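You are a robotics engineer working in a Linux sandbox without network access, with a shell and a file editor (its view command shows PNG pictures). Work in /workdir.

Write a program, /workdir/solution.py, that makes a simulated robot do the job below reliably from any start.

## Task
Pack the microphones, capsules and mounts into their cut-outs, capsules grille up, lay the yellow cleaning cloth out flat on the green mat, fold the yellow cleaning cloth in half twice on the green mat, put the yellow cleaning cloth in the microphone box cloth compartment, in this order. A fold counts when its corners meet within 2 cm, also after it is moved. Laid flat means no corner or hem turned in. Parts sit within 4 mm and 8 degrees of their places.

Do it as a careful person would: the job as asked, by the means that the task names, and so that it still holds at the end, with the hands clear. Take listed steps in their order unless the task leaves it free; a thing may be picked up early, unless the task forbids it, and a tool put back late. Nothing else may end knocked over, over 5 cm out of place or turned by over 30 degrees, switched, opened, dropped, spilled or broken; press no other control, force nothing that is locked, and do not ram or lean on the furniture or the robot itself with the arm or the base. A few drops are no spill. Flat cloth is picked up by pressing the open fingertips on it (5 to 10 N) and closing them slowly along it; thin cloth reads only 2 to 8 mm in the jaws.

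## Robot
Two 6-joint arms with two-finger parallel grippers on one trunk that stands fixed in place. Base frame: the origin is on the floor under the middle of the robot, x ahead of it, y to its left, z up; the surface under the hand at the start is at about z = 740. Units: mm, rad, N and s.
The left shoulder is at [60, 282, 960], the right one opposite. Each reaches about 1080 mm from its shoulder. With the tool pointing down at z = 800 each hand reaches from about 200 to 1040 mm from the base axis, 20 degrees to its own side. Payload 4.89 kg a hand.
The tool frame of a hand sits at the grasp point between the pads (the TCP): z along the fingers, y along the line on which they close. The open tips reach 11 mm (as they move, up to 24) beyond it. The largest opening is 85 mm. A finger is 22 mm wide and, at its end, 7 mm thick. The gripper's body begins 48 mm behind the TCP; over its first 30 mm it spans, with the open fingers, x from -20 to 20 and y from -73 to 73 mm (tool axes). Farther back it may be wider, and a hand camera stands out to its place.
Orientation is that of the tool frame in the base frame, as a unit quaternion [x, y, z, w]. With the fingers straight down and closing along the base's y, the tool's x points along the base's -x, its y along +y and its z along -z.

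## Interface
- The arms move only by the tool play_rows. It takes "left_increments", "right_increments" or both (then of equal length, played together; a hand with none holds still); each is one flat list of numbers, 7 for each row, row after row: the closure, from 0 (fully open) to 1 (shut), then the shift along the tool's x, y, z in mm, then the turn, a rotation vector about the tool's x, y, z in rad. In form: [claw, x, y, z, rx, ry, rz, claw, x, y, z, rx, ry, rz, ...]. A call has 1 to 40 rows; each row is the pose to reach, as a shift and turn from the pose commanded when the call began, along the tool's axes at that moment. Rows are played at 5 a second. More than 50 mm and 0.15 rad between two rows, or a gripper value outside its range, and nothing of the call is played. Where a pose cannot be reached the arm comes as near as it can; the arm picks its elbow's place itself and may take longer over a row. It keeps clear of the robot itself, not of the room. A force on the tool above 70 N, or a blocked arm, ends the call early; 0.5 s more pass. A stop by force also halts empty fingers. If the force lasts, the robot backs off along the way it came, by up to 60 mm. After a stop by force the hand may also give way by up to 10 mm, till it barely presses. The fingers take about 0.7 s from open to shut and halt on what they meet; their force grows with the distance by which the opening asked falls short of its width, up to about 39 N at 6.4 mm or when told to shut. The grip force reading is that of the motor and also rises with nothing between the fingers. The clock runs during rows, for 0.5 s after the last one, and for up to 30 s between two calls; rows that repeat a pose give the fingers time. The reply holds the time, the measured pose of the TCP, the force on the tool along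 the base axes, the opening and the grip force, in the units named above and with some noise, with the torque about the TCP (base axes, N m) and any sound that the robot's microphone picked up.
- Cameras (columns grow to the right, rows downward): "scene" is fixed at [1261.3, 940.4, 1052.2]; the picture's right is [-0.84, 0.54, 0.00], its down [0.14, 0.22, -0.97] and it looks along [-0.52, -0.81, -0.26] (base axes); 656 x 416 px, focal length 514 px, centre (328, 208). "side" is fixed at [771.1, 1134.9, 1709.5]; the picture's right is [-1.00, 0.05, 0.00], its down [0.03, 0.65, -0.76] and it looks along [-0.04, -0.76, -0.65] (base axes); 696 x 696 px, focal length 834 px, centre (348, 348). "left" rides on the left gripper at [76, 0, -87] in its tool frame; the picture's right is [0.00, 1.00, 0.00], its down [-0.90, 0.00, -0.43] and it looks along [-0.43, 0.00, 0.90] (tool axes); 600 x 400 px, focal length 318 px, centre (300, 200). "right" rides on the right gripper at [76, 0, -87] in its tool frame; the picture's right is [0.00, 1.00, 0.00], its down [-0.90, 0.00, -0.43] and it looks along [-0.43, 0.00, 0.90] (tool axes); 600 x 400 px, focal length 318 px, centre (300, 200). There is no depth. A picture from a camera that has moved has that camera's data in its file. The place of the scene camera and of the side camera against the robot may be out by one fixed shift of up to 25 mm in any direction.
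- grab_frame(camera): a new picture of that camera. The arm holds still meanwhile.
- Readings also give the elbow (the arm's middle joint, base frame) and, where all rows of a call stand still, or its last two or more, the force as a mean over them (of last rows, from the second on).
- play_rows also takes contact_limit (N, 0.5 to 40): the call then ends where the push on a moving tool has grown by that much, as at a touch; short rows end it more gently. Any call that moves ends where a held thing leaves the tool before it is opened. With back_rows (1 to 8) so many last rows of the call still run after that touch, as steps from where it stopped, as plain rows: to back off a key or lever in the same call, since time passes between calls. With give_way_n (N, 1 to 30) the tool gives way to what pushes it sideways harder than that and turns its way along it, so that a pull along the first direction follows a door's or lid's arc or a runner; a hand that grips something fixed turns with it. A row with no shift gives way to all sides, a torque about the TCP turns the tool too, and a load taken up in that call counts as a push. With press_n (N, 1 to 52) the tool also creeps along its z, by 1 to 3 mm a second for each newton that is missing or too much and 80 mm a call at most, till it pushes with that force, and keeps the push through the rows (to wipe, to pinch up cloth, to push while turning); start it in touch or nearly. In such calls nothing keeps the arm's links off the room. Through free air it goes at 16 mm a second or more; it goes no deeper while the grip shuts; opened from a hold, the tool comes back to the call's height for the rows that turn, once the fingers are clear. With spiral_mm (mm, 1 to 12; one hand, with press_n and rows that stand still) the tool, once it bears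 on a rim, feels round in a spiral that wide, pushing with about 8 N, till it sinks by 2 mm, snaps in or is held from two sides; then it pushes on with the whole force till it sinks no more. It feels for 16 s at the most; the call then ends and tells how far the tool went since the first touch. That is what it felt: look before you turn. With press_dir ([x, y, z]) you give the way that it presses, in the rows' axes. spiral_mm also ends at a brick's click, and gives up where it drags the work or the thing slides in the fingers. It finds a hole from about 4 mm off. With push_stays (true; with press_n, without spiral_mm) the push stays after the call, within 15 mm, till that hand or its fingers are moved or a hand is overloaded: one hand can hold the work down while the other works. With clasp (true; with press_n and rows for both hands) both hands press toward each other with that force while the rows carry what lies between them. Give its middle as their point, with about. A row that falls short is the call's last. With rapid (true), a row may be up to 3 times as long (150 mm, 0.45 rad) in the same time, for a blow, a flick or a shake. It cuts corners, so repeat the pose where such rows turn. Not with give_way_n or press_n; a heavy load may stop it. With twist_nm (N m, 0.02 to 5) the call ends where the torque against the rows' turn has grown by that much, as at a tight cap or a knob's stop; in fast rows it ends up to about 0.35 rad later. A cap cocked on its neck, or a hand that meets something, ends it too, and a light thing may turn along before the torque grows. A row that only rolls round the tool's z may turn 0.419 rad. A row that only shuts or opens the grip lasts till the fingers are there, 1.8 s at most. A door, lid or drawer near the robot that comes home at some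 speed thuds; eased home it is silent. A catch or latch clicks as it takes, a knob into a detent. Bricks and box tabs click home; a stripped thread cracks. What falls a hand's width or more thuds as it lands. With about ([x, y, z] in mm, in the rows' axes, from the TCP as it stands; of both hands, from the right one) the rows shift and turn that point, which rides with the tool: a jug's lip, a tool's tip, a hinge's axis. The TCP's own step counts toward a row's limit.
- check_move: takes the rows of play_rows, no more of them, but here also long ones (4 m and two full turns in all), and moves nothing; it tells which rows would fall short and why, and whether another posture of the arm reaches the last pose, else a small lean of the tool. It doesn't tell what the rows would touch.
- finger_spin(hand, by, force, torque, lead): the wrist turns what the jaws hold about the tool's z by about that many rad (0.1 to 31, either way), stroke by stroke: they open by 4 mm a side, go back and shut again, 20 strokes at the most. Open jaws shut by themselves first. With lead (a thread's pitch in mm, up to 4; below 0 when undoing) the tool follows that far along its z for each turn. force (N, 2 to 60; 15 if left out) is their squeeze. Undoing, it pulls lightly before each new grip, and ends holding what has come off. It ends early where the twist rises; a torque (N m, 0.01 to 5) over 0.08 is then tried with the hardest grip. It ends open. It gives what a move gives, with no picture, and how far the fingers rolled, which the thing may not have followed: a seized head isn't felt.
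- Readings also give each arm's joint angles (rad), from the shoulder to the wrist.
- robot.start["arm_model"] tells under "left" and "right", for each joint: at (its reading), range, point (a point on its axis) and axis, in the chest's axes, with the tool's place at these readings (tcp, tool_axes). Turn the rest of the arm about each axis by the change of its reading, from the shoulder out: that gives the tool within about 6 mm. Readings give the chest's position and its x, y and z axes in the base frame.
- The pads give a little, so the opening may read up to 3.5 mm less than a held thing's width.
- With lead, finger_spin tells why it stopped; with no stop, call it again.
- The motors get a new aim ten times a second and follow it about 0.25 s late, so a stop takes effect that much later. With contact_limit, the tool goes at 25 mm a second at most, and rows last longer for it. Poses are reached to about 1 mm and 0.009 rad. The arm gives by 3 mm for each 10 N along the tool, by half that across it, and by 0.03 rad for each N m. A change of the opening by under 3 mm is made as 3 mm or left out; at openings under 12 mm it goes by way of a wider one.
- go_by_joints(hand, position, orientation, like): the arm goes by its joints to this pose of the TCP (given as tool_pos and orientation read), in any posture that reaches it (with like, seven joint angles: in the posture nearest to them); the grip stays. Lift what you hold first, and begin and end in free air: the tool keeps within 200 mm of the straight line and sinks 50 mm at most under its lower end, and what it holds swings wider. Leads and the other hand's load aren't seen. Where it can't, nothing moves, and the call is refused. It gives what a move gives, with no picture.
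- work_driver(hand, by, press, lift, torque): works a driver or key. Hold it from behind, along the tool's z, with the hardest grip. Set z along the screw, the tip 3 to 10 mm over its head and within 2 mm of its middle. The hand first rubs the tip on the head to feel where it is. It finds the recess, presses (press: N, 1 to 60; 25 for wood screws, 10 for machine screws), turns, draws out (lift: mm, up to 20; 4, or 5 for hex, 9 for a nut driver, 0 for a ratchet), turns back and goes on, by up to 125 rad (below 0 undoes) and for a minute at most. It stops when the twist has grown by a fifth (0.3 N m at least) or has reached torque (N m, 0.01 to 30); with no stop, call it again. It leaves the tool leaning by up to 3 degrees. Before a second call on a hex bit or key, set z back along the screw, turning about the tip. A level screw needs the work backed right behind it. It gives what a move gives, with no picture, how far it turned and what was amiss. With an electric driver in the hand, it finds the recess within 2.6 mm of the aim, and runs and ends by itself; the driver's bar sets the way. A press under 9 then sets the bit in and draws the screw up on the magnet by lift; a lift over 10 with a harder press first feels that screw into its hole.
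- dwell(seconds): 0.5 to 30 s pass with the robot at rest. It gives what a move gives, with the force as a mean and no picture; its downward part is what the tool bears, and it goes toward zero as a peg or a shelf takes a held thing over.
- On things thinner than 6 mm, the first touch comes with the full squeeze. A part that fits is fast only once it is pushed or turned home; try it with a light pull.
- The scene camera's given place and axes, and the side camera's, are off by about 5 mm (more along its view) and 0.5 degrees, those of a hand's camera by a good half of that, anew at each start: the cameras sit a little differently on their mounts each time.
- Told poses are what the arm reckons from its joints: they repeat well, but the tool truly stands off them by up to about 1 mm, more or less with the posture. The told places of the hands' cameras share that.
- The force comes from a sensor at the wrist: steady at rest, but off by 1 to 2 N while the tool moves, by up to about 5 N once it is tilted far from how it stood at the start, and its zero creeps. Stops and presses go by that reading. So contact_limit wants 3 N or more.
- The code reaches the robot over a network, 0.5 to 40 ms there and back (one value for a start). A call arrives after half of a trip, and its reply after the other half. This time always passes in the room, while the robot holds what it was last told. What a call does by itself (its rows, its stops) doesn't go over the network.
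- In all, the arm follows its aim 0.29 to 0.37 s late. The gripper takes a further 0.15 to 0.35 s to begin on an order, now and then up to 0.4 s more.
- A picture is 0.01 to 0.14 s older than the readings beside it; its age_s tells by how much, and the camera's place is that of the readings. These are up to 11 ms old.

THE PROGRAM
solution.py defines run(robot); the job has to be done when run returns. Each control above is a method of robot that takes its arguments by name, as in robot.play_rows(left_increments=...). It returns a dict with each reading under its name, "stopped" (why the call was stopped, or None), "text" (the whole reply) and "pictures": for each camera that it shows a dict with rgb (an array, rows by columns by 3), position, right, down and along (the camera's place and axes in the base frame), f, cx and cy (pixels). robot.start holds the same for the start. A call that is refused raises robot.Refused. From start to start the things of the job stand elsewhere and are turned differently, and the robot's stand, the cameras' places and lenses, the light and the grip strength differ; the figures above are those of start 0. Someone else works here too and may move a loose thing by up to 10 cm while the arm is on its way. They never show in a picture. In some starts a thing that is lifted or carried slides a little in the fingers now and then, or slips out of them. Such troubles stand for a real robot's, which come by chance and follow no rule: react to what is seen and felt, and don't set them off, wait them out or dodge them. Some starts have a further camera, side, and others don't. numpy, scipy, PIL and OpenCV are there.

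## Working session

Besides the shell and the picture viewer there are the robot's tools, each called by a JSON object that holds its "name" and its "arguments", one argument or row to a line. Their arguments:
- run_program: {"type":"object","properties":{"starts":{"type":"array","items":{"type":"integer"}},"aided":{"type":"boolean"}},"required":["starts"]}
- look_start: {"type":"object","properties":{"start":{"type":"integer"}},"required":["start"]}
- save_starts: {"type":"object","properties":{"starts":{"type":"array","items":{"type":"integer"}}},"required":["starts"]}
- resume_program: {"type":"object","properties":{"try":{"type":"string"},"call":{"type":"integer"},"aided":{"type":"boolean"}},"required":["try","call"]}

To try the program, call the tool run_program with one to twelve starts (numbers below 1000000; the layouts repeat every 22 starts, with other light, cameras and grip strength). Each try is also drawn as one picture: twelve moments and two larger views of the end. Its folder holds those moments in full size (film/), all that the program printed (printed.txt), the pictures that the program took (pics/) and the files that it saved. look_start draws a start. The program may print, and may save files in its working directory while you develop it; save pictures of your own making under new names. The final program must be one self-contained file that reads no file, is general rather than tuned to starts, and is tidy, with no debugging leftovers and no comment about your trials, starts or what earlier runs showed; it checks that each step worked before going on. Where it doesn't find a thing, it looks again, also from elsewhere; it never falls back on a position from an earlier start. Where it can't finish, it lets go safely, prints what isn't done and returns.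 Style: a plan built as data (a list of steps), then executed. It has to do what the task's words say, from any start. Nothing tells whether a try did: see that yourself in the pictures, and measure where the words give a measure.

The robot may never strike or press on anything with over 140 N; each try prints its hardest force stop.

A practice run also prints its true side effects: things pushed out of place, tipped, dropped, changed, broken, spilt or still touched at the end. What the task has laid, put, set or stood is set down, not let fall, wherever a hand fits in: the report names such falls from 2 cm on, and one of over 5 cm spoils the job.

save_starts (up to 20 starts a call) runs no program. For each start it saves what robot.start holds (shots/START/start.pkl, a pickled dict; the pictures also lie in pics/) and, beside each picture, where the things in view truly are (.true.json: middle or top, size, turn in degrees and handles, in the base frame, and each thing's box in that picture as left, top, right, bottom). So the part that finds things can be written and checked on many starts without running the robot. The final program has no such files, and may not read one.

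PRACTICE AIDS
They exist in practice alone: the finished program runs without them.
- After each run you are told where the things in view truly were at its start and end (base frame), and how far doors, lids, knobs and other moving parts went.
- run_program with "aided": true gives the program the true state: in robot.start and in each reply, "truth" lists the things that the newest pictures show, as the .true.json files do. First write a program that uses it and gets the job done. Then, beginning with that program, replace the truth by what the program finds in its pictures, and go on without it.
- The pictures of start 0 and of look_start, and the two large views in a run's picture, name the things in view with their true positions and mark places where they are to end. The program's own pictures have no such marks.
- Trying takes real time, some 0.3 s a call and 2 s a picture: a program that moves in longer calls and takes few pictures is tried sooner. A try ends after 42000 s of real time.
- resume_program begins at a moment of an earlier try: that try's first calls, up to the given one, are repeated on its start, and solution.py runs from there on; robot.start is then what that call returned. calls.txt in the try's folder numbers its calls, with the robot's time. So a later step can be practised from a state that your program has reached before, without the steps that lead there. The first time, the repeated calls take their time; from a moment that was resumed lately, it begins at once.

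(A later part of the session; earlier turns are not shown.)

View /workdir/v/a.jpg

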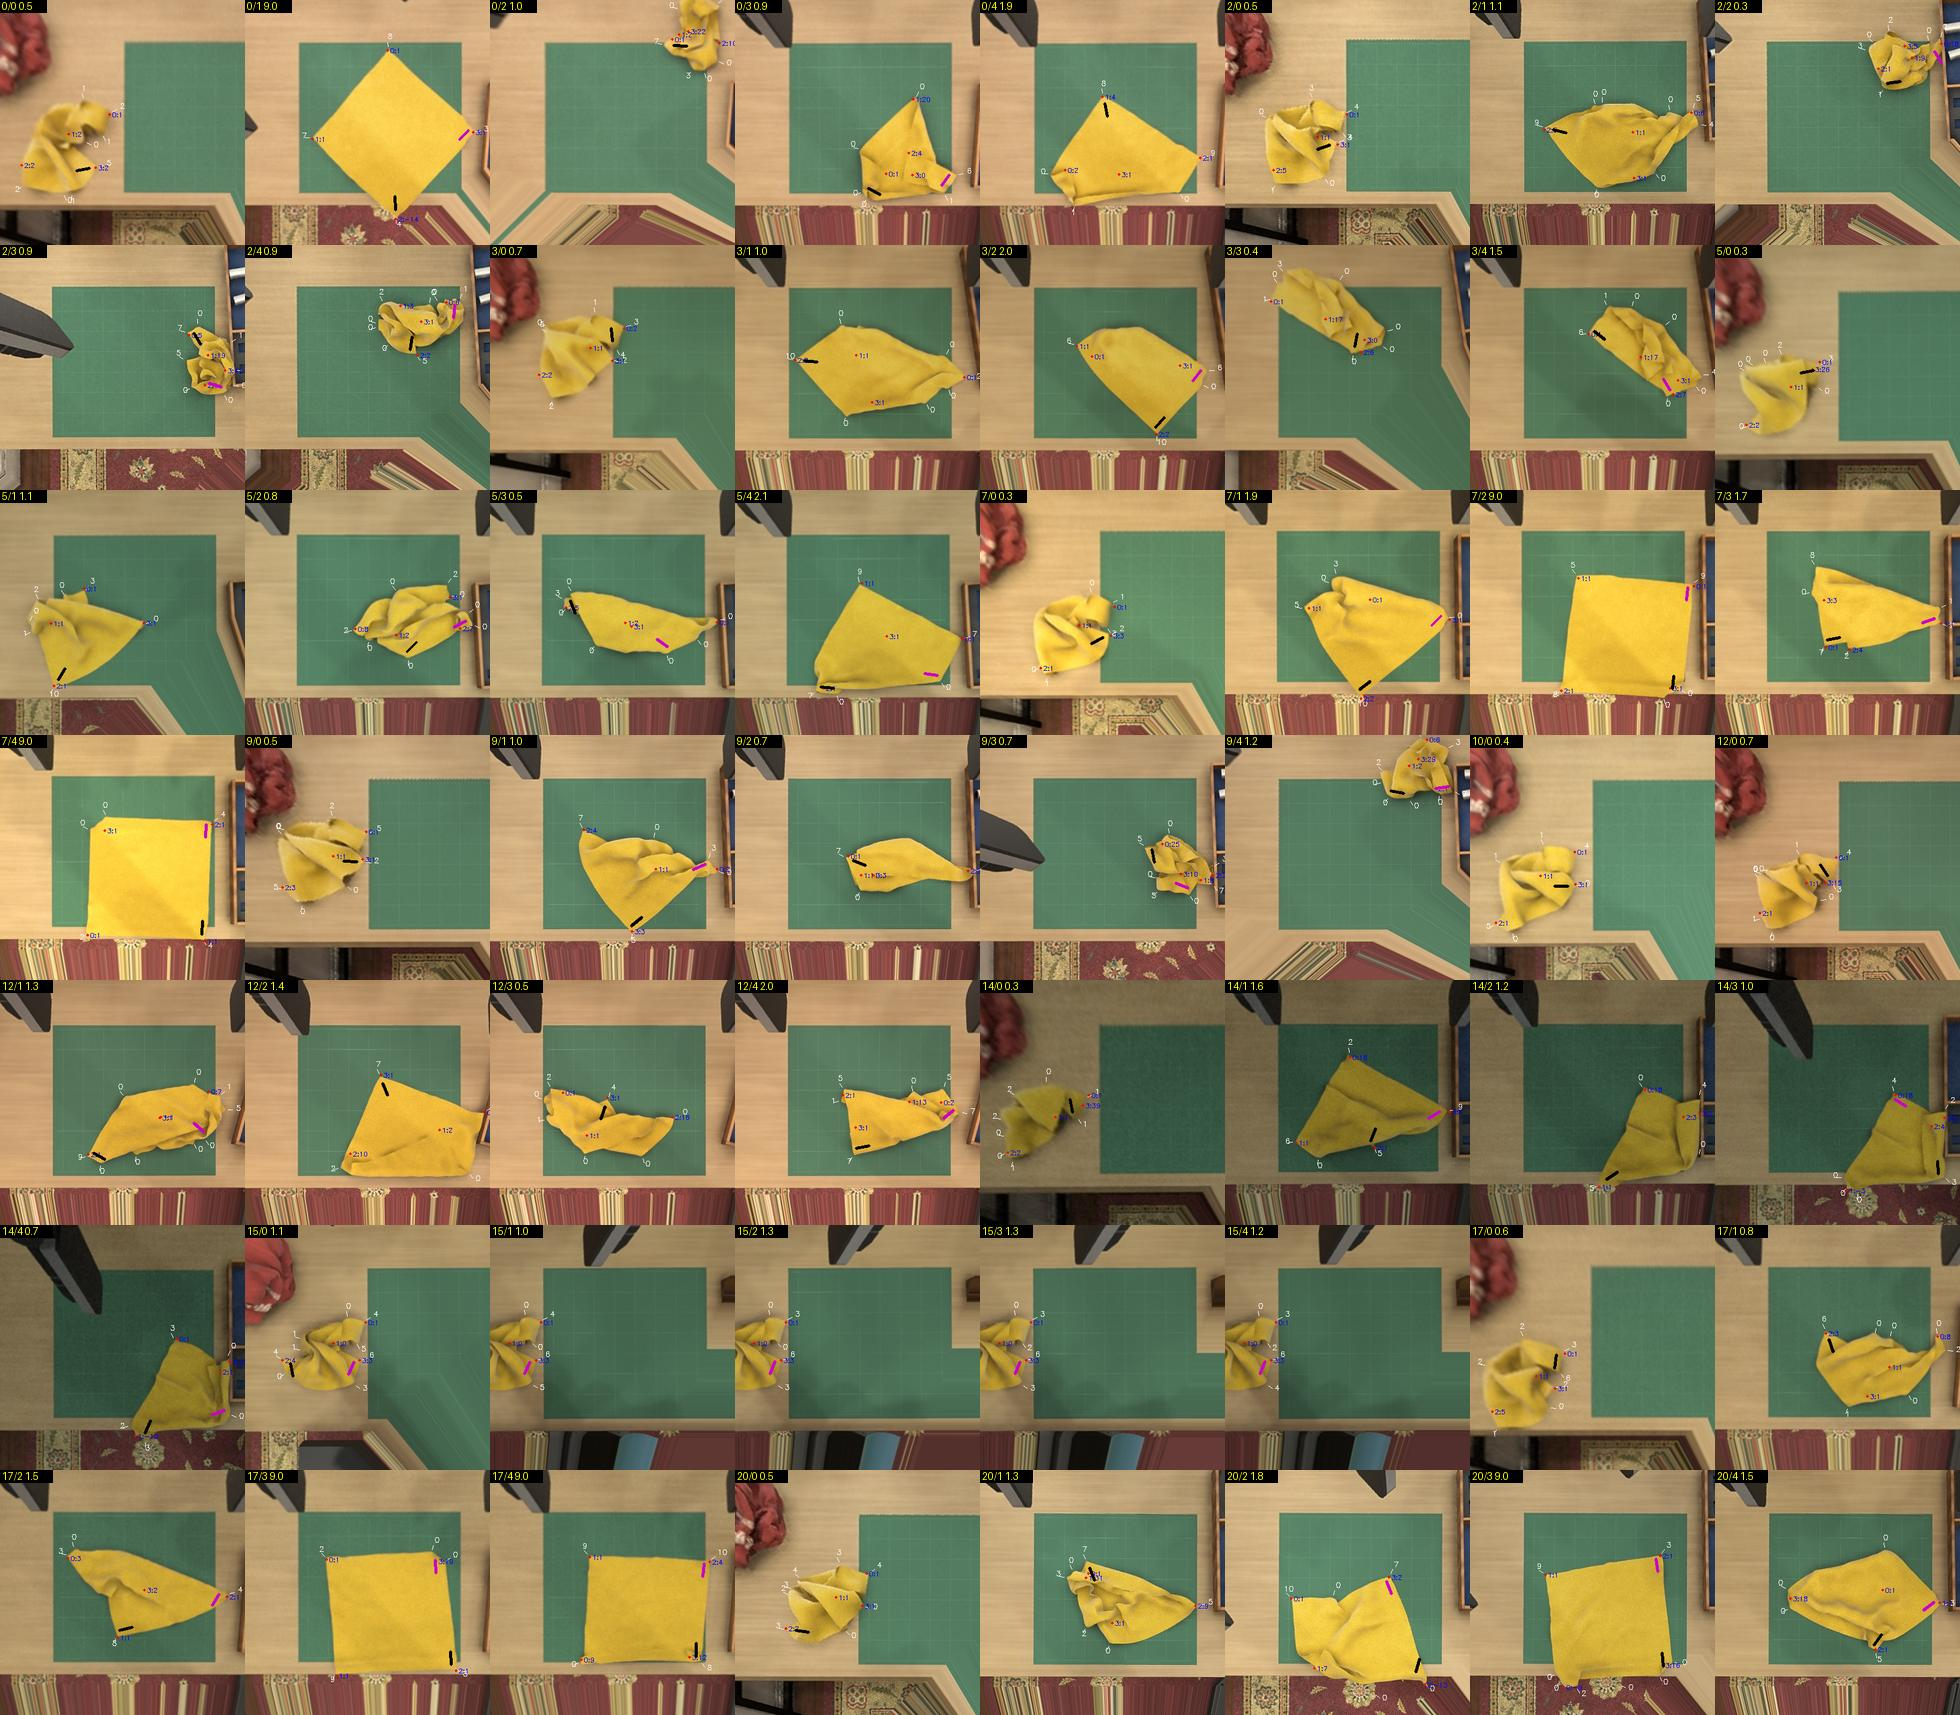

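```bash
cd /workdir; ls; wc -l src/*.py exph.py exp10.py exp12.py
```

```text
cyc.py
dv.py
exp1.py
exp10.py
exp11.py
exp12.py
exp2.py
exp3.py
exp4.py
exp5.py
exp6.py
exp7.py
exp8.py
exp9.py
exph.py
exphead.py
fake.py
fake2.py
fake3.py
lastpics.py
lay.py
mk.sh
mont.py
pics
reach.py
runs
shots
show.py
solution.py
src
st.py
start0
t1.py
t10.py
t11.py
t12.py
t13.py
t2.py
t3.py
t4.py
t5.py
t6.py
t7.py
t8.py
t9.py
tools_summary.py
v
  109 src/base.py
  127 src/cloth.py
   32 src/dev.py
  274 src/job.py
  108 src/job2.py
  299 src/job3.py
  138 src/kit.py
  210 src/motion.py
  188 src/vision.py
   43 exph.py
  106 exp10.py
   24 exp12.py
 1658 total
```

```bash
cd /workdir; cat src/job3.py; cat exph.py
```

```text
# ---------------------------------------------------------------- handling the cloth

LAYER = 2.0                       # the cloth's thickness
RIGHT_HEM = -194.0                # the mat's y at which the cloth's right side is to lie
Hold = namedtuple("Hold", "spot line width cost")       # a pinch; its line points to the finger nearer the edge
Grip = namedtuple("Grip", "hold tip axes twist last_axes")


def shortening(opening):
    """How far the fingertips stand back at this opening."""
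    return 56.7 - np.sqrt(57.0 ** 2 - (opening / 2 - 6.0) ** 2)


def edge_drop(axes, opening=0.0):
    """How far the lowest edge of the fingers lies under the point between their tips."""
    return 11 * abs(axes[2, 0]) + (7 + opening / 2) * abs(axes[2, 1]) - shortening(opening)


def holds_at(corner, wish):
    """Pinches with both fingertips on this tip of the outline; best is a closing line turned by `wish` from its middle."""
    half, holds = np.clip(corner.angle / 2, 0.55, 0.95), []
    normals = np.array([heading(angle_of(corner.out) + sign * (np.pi / 2 - half)) for sign in (1, -1)])
    for swing in np.radians([-45, -22, 0, 22, 45]):
        line = angle_of(corner.out) + swing
        insets = (V["width"] / 2 + 7) * abs(normals @ heading(line)) + 11 * abs(normals @ heading(line + np.pi / 2)) + V["deeper"]
        spot = corner.point[:2] - np.linalg.solve(normals[:, :2], insets)
        holds.append(Hold(at(spot, TABLE), line, V["width"], 0.6 * abs(swing - wish)))
    return sorted(holds, key=lambda hold: hold.cost)


def inset(corner, hold, twist):
    """From the tip to the finger that stays, when both are turned so far."""
    return turn(UP * twist) @ at(hold.spot - hold.width / 2 * heading(hold.line) - corner.point, 0)


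def descent(end, way, length, run_up):
    """Points along which a hanging cloth is drawn down, so that its lower edge is swept back and it lies without slack."""
    return [end - way * back + UP * up for back, up in ((length + run_up, length + 12), (length - 25, length - 38), (30, 24), (0, 0))]


class Job3(Job2):
    laid = []

    def plan(self, moves):
        """moves: for each hand its possible holds, the turn and the points of its way. The best grips, or None."""
        options = []
        for hand, (holds, twist, points) in moves.items():
            arm, own = self.arms[hand], []
            dodges = (0.0,) if len(moves) == 1 else (0.0, 0.16, -0.16, 0.32, -0.32)
            for hold, side, dodge in itertools.product(holds, (np.pi / 2, -np.pi / 2), dodges):
                yaw = hold.line + side
                lean = arm.upright(hold.spot, yaw, dodge)
                if lean is None or not self.may_pinch(hold.spot):
                    continue
                axes = tool_down(yaw, lean)
                last_axes = tool_down(yaw + twist, arm.upright(points[-1], yaw + twist, dodge, 0.36) or dodge)
                tip = hold.spot + heading(yaw) * np.clip(60 * lean, -8, 8) + UP * edge_drop(axes, hold.width)
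                poses = [(tip, axes)] + [(point, arm.stretched(point, last_axes)) for point in points]
                rolls = np.array([arm.posture(*pose)[1] for pose in poses])
                if all(arm.reaches(*pose) for pose in poses) and (len(moves) == 1 or np.ptp(rolls) < 3.0):
                    cost = hold.cost + 1.5 * abs(lean) + np.hypot(*poses[-1][1][2, :2]) + 0.05 * abs(rolls).max() + 0.2 * np.ptp(rolls)
                    own.append((cost, Grip(hold, tip, axes, twist, last_axes), poses))
            options.append(own)
        for choice in sorted(itertools.product(*options), key=lambda choice: sum(option[0] for option in choice)):
            ways = {hand: option[2] for hand, option in zip(moves, choice)}
            if len(moves) == 1 or self.rig.apart(ways) and self.rig.apart(self.rig.rows(
                    {hand: [(way[0][0] + UP * 70, way[0][1])] + way for hand, way in ways.items()}, 45.0)):
                return {hand: option[1] for hand, option in zip(moves, choice)}
        return None

    def may_pinch(self, spot):
        return clearance(spot, self.box, BOX_HALF) > 30 and within(self.mat, spot)[0] > -MAT_HALF[0] - 25

    def run_up(self, ends, way, length):
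        """The longest run-up for a descent that the hands can reach."""
        for run_up in (75, 60, 45, 35, 25):
            starts = {hand: descent(end, way, length, run_up)[0] for hand, end in ends.items()}
            if all(self.arms[hand].reaches(start, self.arms[hand].stretched(start, tool_down(0.0))) for hand, start in starts.items()):
                return run_up
        return 15

    def holds(self, hand):
        return self.arms[hand].opening == 0 and self.rig.read(hand, "opening") > 0.25

    def pinch(self, grips, layers=1, slide=1.0):
        """Presses the open fingertips on the cloth and shuts them; with `slide` the inner finger stays in its place."""
        rig, missing = self.rig, list(grips)
        for attempt in range(3):
            rows, ways = {}, {}
            for hand in missing:
                hold, tip, axes = grips[hand][:3]
                width, out = hold.width + 4 * attempt, slide * heading(hold.line)
                tip = tip + UP * (LAYER * layers + 1) - 4 * attempt * out
                ways[hand] = [(at(self.arms[hand].tip, max(self.arms[hand].tip[2], TABLE + 60)),), (tip + UP * 70, axes, width),
                              (tip + UP * 28,), (tip + UP * 9,), (tip,)]
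                rows[hand] = [(tip - out * (width - opening) / 2, axes, opening)
                              for opening in [width] * 5 + list(np.linspace(width, 0, V["steps"] + 1)[1:]) + [0.0]]
            if rig.move(**ways):
                break
            if V["torque"]:
                rig.play({hand: own[:5] for hand, own in rows.items()}, press_n=V["force"] + attempt, push_stays=True)
                log("TORQUE", {hand: (rig.read(hand, "force")[2], round(float(np.array(rig.read(hand, "ft_torque")) @ heading(grips[hand].hold.line + np.pi / 2)), 3)) for hand in missing})
                rows = {hand: [(at(tip, self.arms[hand].tip[2]), axes, o) for tip, axes, o in own[3:]] for hand, own in rows.items()}
            rig.play(rows, press_n=V["force"] + attempt)
            rig.move(step=8, hold=1, **{hand: [(self.arms[hand].tip + UP * 12,)] for hand in missing})
            log("PINCH", attempt, layers, {hand: (rig.read(hand, "opening"), rig.read(hand, "grip_force"), round(57 * np.hypot(*grips[hand].axes[2, :2]))) for hand in missing})
            for hand in missing:
                self.arms[hand].sync(rig.reply)
            missing = [hand for hand in missing if not self.holds(hand)]
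            if not missing:
                return True
            rig.move(**{hand: [(None, None, 36.0)] for hand in missing})
        self.set_down(grips)
        return False

    def set_down(self, hands):
        """Lowers what the hands hold, lets go and lifts them clear."""
        holding = [hand for hand in hands if self.holds(hand)]
        for hand in holding:
            tip = self.arms[hand].tip
            away = (tip[2] - TABLE) * unit(self.on_mat(-60, -20) - at(tip, TABLE)) * (len(holding) == 1 and hand == "left")
            self.rig.move(**{hand: [(at(tip + away, min(tip[2], TABLE + 50)),)]})
            self.rig.move(options={"contact_limit": 5}, **{hand: [(at(self.arms[hand].tip, TABLE + 10),)]})
        self.rig.move(**{hand: [(None, None, 36.0)] for hand in hands})
        self.rig.move(**{hand: [(self.arms[hand].tip + UP * 70,)] for hand in hands})

    def low(self, hand, point, axes, opening=0.0):
        """The pose in which the lowest edge of the fingers is as high as this point."""
        axes = self.arms[hand].stretched(point, axes)
        return point + UP * edge_drop(axes, opening), axes, opening

    def carry(self, grips, ways, step=30.0):
        """Brings the pinched cloth along the ways; if it is lost, sets down what is left."""
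        stopped = self.rig.move(step=step, hold=1, **{hand: [self.low(hand, point, grips[hand].last_axes) for point in way]
                                                      for hand, way in ways.items()})
        if stopped or not all(map(self.holds, grips)):
            log("LOST", stopped, [self.rig.read(hand, "opening") for hand in grips])
            self.set_down(grips)
            return False
        return True

    def sweep(self, grips, ends):
        """Lets go, and brushes the pinched ridge down toward the edge with the inner finger."""
        ways = {}
        for hand, grip in grips.items():
            out, width = heading(grip.hold.line + grip.twist), grip.hold.width
            ways[hand] = [self.low(hand, ends[hand] + out * share * width * V["sweep"], grip.last_axes, 16.0) for share in (0, 0, 0, 0, 0.15, 0.3, 0.5, 0.75, 1)]
            ways[hand] += [(ways[hand][-1][0] + UP * rise,) for rise in (10, 35, 75)]
        if self.rig.move(**ways):
            self.set_down(grips)

    def unpinch(self, grips):
        """Opens under a light press, the inner finger at rest, so that the outer one draws the pinched ridge flat."""
        rows = {}
        for hand, grip in grips.items():
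            arm, out, wide = self.arms[hand], heading(grip.hold.line + grip.twist), grip.hold.width + V["wide"]
            rows[hand] = [(arm.tip + out * opening / 2 + UP * (edge_drop(arm.axes, opening) - edge_drop(arm.axes)), arm.axes, opening)
                          for opening in [0, 0, 0, 6, 12, 12, *np.arange(18, wide, 6), wide, wide]]
        stopped = self.rig.play(rows, press_n=4)
        log("UNPINCH", stopped)
        for hand in grips:
            self.arms[hand].opening = max(self.arms[hand].opening, 20.0)
        self.rig.move(step=20, **{hand: [(self.arms[hand].tip + UP * 10,), (self.arms[hand].tip + UP * 70,)] for hand in grips})

    def release(self, grips, ends):
        if V["closeups"]:
            [self.rig.picture(hand) for hand in grips]
        self.unpinch(grips) if V["release"] == "unpinch" else self.sweep(grips, ends)

    # ------------------------------------------------------------ laying it flat

    def front(self):
        """The mat's x at which the cloth's near side is to lie."""
        return next((x for x in np.arange(-178, -110, 8.0) if self.arms["left"].reaches(self.on_mat(x + 38, 60), tool_down(0), 40)), -110)

    def draw(self, corner):
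        """Draws the cloth out by this tip to the mat's right side, where both hands reach it."""
        goal, way = self.on_mat(self.front() + 230, RIGHT_HEM - 12, LAYER + V["h0"]), heading(self.mat[2] - 1.25)
        along = at(goal - corner.point, 0)
        dragged = np.linalg.norm(along) > 80 and unit(along) @ corner.out > V["drag"] and unit(along) @ way > 0.4
        holds, twist = holds_at(corner, V["wish1"]), wrap(angle_of(way) - angle_of(corner.out))

        def points(hold):
            end = goal + inset(corner, hold, twist)
            if dragged:
                return [hold.spot + 0.25 * (end - hold.spot) + UP * 45, end - way * 30 + UP * 24, end]
            return [at((hold.spot + self.on_mat(-60, 0)) / 2, TABLE + 390)] + descent(end, way, 340, 25)

        grips = self.plan({"left": (holds, twist, points(holds[0]))})
        if grips is None:
            return False
        log("DRAW", within(self.mat, corner.point)[:2].round().tolist(), round(trueness(corner), 2), dragged)
        way = points(grips["left"].hold)
        if self.pinch(grips) and self.carry(grips, {"left": way}, 35.0):
            self.release(grips, {"left": way[-1]})
            self.cloth, self.laid = (goal + self.on_mat(-60, 150)) / 2, [(goal, trueness(corner))]
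        return True

    def spread(self, left, right):
        """Hangs the cloth from these two tips, stretches it and draws it down flat; False if the hands can't take them."""
        rig, way, corners = self.rig, -heading(self.mat[2]), {"left": left, "right": right}
        aside = np.cross(way, UP)
        twist = wrap(angle_of(aside) - angle_of(left.point - right.point))
        holds = {"left": holds_at(left, -V["wish"]), "right": holds_at(right, V["wish"])}

        def ways(holds, span):
            insets = {hand: inset(corners[hand], holds[hand], twist) for hand in HANDS}
            back = {hand: np.clip(-way @ insets[hand], 10, 45) for hand in HANDS}
            y = RIGHT_HEM + np.clip(aside @ insets["right"], 25, 45)
            ends = {hand: self.on_mat(self.front() + back[hand], y + span * (hand == "left"), LAYER + V["h0"]) for hand in HANDS}
            length = SIDE - np.mean(list(back.values()))
            run_up = self.run_up(ends, way, length)
            return {hand: [end - way * 200 + UP * (length + 65)] + descent(end, way, length, run_up) for hand, end in ends.items()}

        span = np.clip(np.linalg.norm(left.point - right.point) - 90, 120, SIDE - 105)
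        points = ways({hand: own[0] for hand, own in holds.items()}, span)
        grips = self.plan({hand: (holds[hand], twist, points[hand]) for hand in HANDS})
        if grips is None:
            return False
        log("SPREAD", [(within(self.mat, c.point)[:2].round().tolist(), round(trueness(c), 2), round(np.degrees(wrap(grips[h].hold.line - angle_of(c.out))))) for h, c in corners.items()])
        holds = {hand: grip.hold for hand, grip in grips.items()}
        if not self.pinch(grips):
            return True
        if rig.move(step=35, **{hand: [(self.arms[hand].tip + UP * 90,)] for hand in HANDS}) and self.set_down(HANDS) is None:
            return True
        if not self.carry(grips, {hand: points[:1] for hand, points in ways(holds, span).items()}, 35.0):
            return True
        taut = rig.move(step=4, options={"contact_limit": 3}, left=[(ways(holds, SIDE - 45)["left"][0],)])
        for hand in HANDS:
            self.arms[hand].sync(rig.reply)
        span = aside @ (self.arms["left"].tip - self.arms["right"].tip) - V["slack"]
        log("WIDTH", round(span), bool(taut), [rig.read(hand, "opening") for hand in HANDS], rig.read("left", "force"))
        if V["closeups"]:
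            rig.picture("scene")
        points = ways(holds, span)
        if self.carry(grips, {hand: own[1:] for hand, own in points.items()}):
            self.release(grips, {hand: own[-1] for hand, own in points.items()})
            self.laid = [(points[hand][-1] - inset(corners[hand], holds[hand], twist), trueness(corners[hand])) for hand in HANDS]
        self.cloth = self.on_mat(self.front() + SIDE / 2, RIGHT_HEM + SIDE / 2)
        return True

    def sureness(self, corner):
        """From 0 to 1: how sure it is that this tip is a corner, from its looks or from those that it had before it was laid."""
        return max([trueness(corner)] + [0.8 * was for point, was in self.laid if np.linalg.norm((point - corner.point)[:2]) < 30])

    def openings(self, outline, random):
        """What could be done to open the cloth further, as (worth, step, tips), the most promising first."""
        corners, found = corners_of(outline), []
        if area_of(outline) > 0.85 * SIDE ** 2:
            near, far = (corner._replace(point=corner.point - max(corner.gap - 5, 0) * corner.out) for corner in quadrangle(outline, self.mat)[:2])
            if abs(np.linalg.norm(near.point - far.point) - SIDE) < 45:
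                found.append((9.0, self.spread, (near, far)))
        for corner in corners:
            start = np.linalg.norm(outline - corner.point, axis=1).argmin()
            clockwise = np.roll(outline, -start - 1, 0)[::-1]
            best = 0.0
            for other in corners + [edge_point(clockwise, 200.0)]:
                chord = other.point - corner.point
                edge = clockwise[:np.linalg.norm(clockwise - other.point, axis=1).argmin() + 1]
                length, aside = np.linalg.norm(chord), np.cross(unit(chord), UP)
                if not 150 < length < SIDE + 20 or np.mean((outline - corner.point) @ aside > 0) < 0.6:
                    continue
                straight = np.exp(-(abs((edge - corner.point) @ aside).max() / 14) ** 2)
                worth = self.sureness(other) + 0.7 * straight * length / SIDE + 0.7 * straight * (length > SIDE - 30) + 0.2 * length / SIDE
                found.append((self.sureness(corner) + worth + 0.2 * random.random(), self.spread, (other, corner)))
                best = max(best, worth)
            found.append((self.sureness(corner) + 0.5 * best - 0.1 + 0.2 * random.random(), self.draw, (corner,)))
        return sorted(found, key=lambda move: -move[0])

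    # ------------------------------------------------------------ folding

    def drape(self, spots, middle, way, length, layers, width, tab=False):
        """Pinches up a ridge between the two spots, hangs the cloth from it and lays it down so that the ridge leads this way."""
        line, half = angle_of(spots["left"] - spots["right"]) + np.pi / 2, np.linalg.norm(spots["left"] - spots["right"]) / 2
        ends = {hand: middle + sign * half * np.cross(way, UP) for hand, sign in zip(HANDS, (1, -1))}
        run_up = self.run_up(ends, way, length)
        ways = {hand: descent(end, way, length, run_up) for hand, end in ends.items()}
        grips = self.plan({hand: ([Hold(at(spots[hand], TABLE), line, width, 0.0)], wrap(angle_of(way) - line), ways[hand]) for hand in HANDS})
        log("DRAPE", run_up, grips is not None)
        if grips is None or not self.pinch(grips, layers, float(tab)):
            return False
        rise = max(way[0][2] for way in ways.values()) - TABLE + 15
        start, twist = (self.arms["left"].tip + self.arms["right"].tip) / 2, grips["left"].twist
        goal = (ways["left"][0] + ways["right"][0]) / 2
        if self.rig.move(step=28, **{hand: [(at(start + share * (goal - start) + turn(UP * share * twist) @ (self.arms[hand].tip - start), TABLE + rise),
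                                                None if share == 0 else grips[hand].last_axes if share == 1 else turn(UP * share * twist) @ grips[hand].axes)
                                               for share in np.linspace(0, 1, 2 + int(abs(twist) / 0.3))] for hand in HANDS}):
            self.set_down(HANDS)
            return False
        if V["closeups"]:
            self.rig.picture("scene")
        if not self.carry(grips, ways, 25.0):
            return False
        if V["closeups"]:
            self.rig.picture("left")
        self.unpinch(grips) if tab else self.sweep(grips, ends)
        return True

V=dict(width=32,deeper=3,wish=0.785,wish1=0.0,force=8,torque=True,steps=6,sweep=0.9,wide=24,closeups=True,release='unpinch',h0=1.0,drag=0.2,across=0,over=0,slack=4)
def truth(job):
    T=job.rig.robot.thing('yellow cleaning cloth')
    return (within(job.mat,np.array(T[0]['own_corners'],float)),T[0]['lies_open'],T[0]['top_z']-740) if T else (np.zeros((4,3)),0,0)
def stage(job,name,outline=None):
    c,o,z=truth(job)
    d=dict(name=name,pic=job.rig.robot.n,t=job.rig.robot.t,true=c.round().tolist(),open=o,top=z)
    if outline is not None:
        q=quadrangle(outline,job.mat); d.update(area=round(area_of(outline)/292**2,3),quad=[within(job.mat,k.point)[:2].round().tolist() for k in q],gaps=[round(k.gap,1) for k in q])
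    log('STAGE',d)
def view(job,name):
    o=job.see_cloth(); stage(job,name,o); return o
def run(robot):
    try: main(DevRobot(robot))
    except Exception as e:
        import traceback; log(traceback.format_exc()); print('EXC',repr(e)[:100])
def nearest(job,o,x,y): return min(quadrangle(o,job.mat),key=lambda k:np.linalg.norm(k.point-job.on_mat(x,y)))
def resumed(robot):
    s7=robot.start['time']>150
    job=Job3(robot); err=[-3.1,-3.3,0.6,0.17,0.09,0] if s7 else [-2.4,0.4,1,0,0.45,0.11]
    job.errors['left']=np.r_[err[:3],np.radians(err[3:])]
    job.mat=np.r_[845,279,np.radians(-45)]; job.box=np.r_[586,29,np.radians(-134)] if s7 else np.r_[507,20,np.radians(-49)]
    job.cloth=job.on_mat(-40,-40); return job
def solid(k): return k._replace(point=k.point-k.out*max(0,k.gap-5))
def cycle(job,o,name):
    q=quadrangle(o,job.mat); job.spread(solid(q[0]),solid(q[1])); return view(job,name)
def fold1(job,o):
    q=[k.point for k in quadrangle(o,job.mat)]; X=heading(job.mat[2]); Y=np.cross(UP,X)
    r,l=(q[0]+q[1])/2,(q[2]+q[3])/2; e=unit(l-r); depth=np.linalg.norm(q[1]+q[2]-q[0]-q[3])/2
    x=max(job.front()+150,-20)
    ok=job.drape({'left':l-e*17,'right':r+e*17},job.on_mat(x,RIGHT_HEM+11,2*LAYER+0.7),-Y,depth/2-20,1,40)
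    job.cloth=job.on_mat(x,RIGHT_HEM+73); return view(job,'fold1')
def fold2(job,o):
    q=[k.point for k in quadrangle(o,job.mat)]; X=heading(job.mat[2])
    r,l=(q[0]+q[1])/2,(q[2]+q[3])/2; e=unit(l-r); depth=np.linalg.norm(q[1]+q[2]-q[0]-q[3])/2
    ok=job.drape({'left':l-e*V.get('in2',20),'right':r+e*17},job.on_mat(-70,RIGHT_HEM+72,4*LAYER+0.7),-X,depth/2-22,2,44)
    job.cloth=job.on_mat(-10,RIGHT_HEM+73); return view(job,'fold2')
def lift_packet(job,o,middle,way):
    q=[k.point for k in quadrangle(o,job.mat)]
    e=unit(q[3]-q[0]); n=np.cross(e,UP)
    ok=job.drape({'left':q[3]-e*20+n*34,'right':q[0]+e*17+n*34},middle-way*(56-73),way,90,4,44,True)
    job.cloth=at(middle,TABLE); return view(job,'carried')
```

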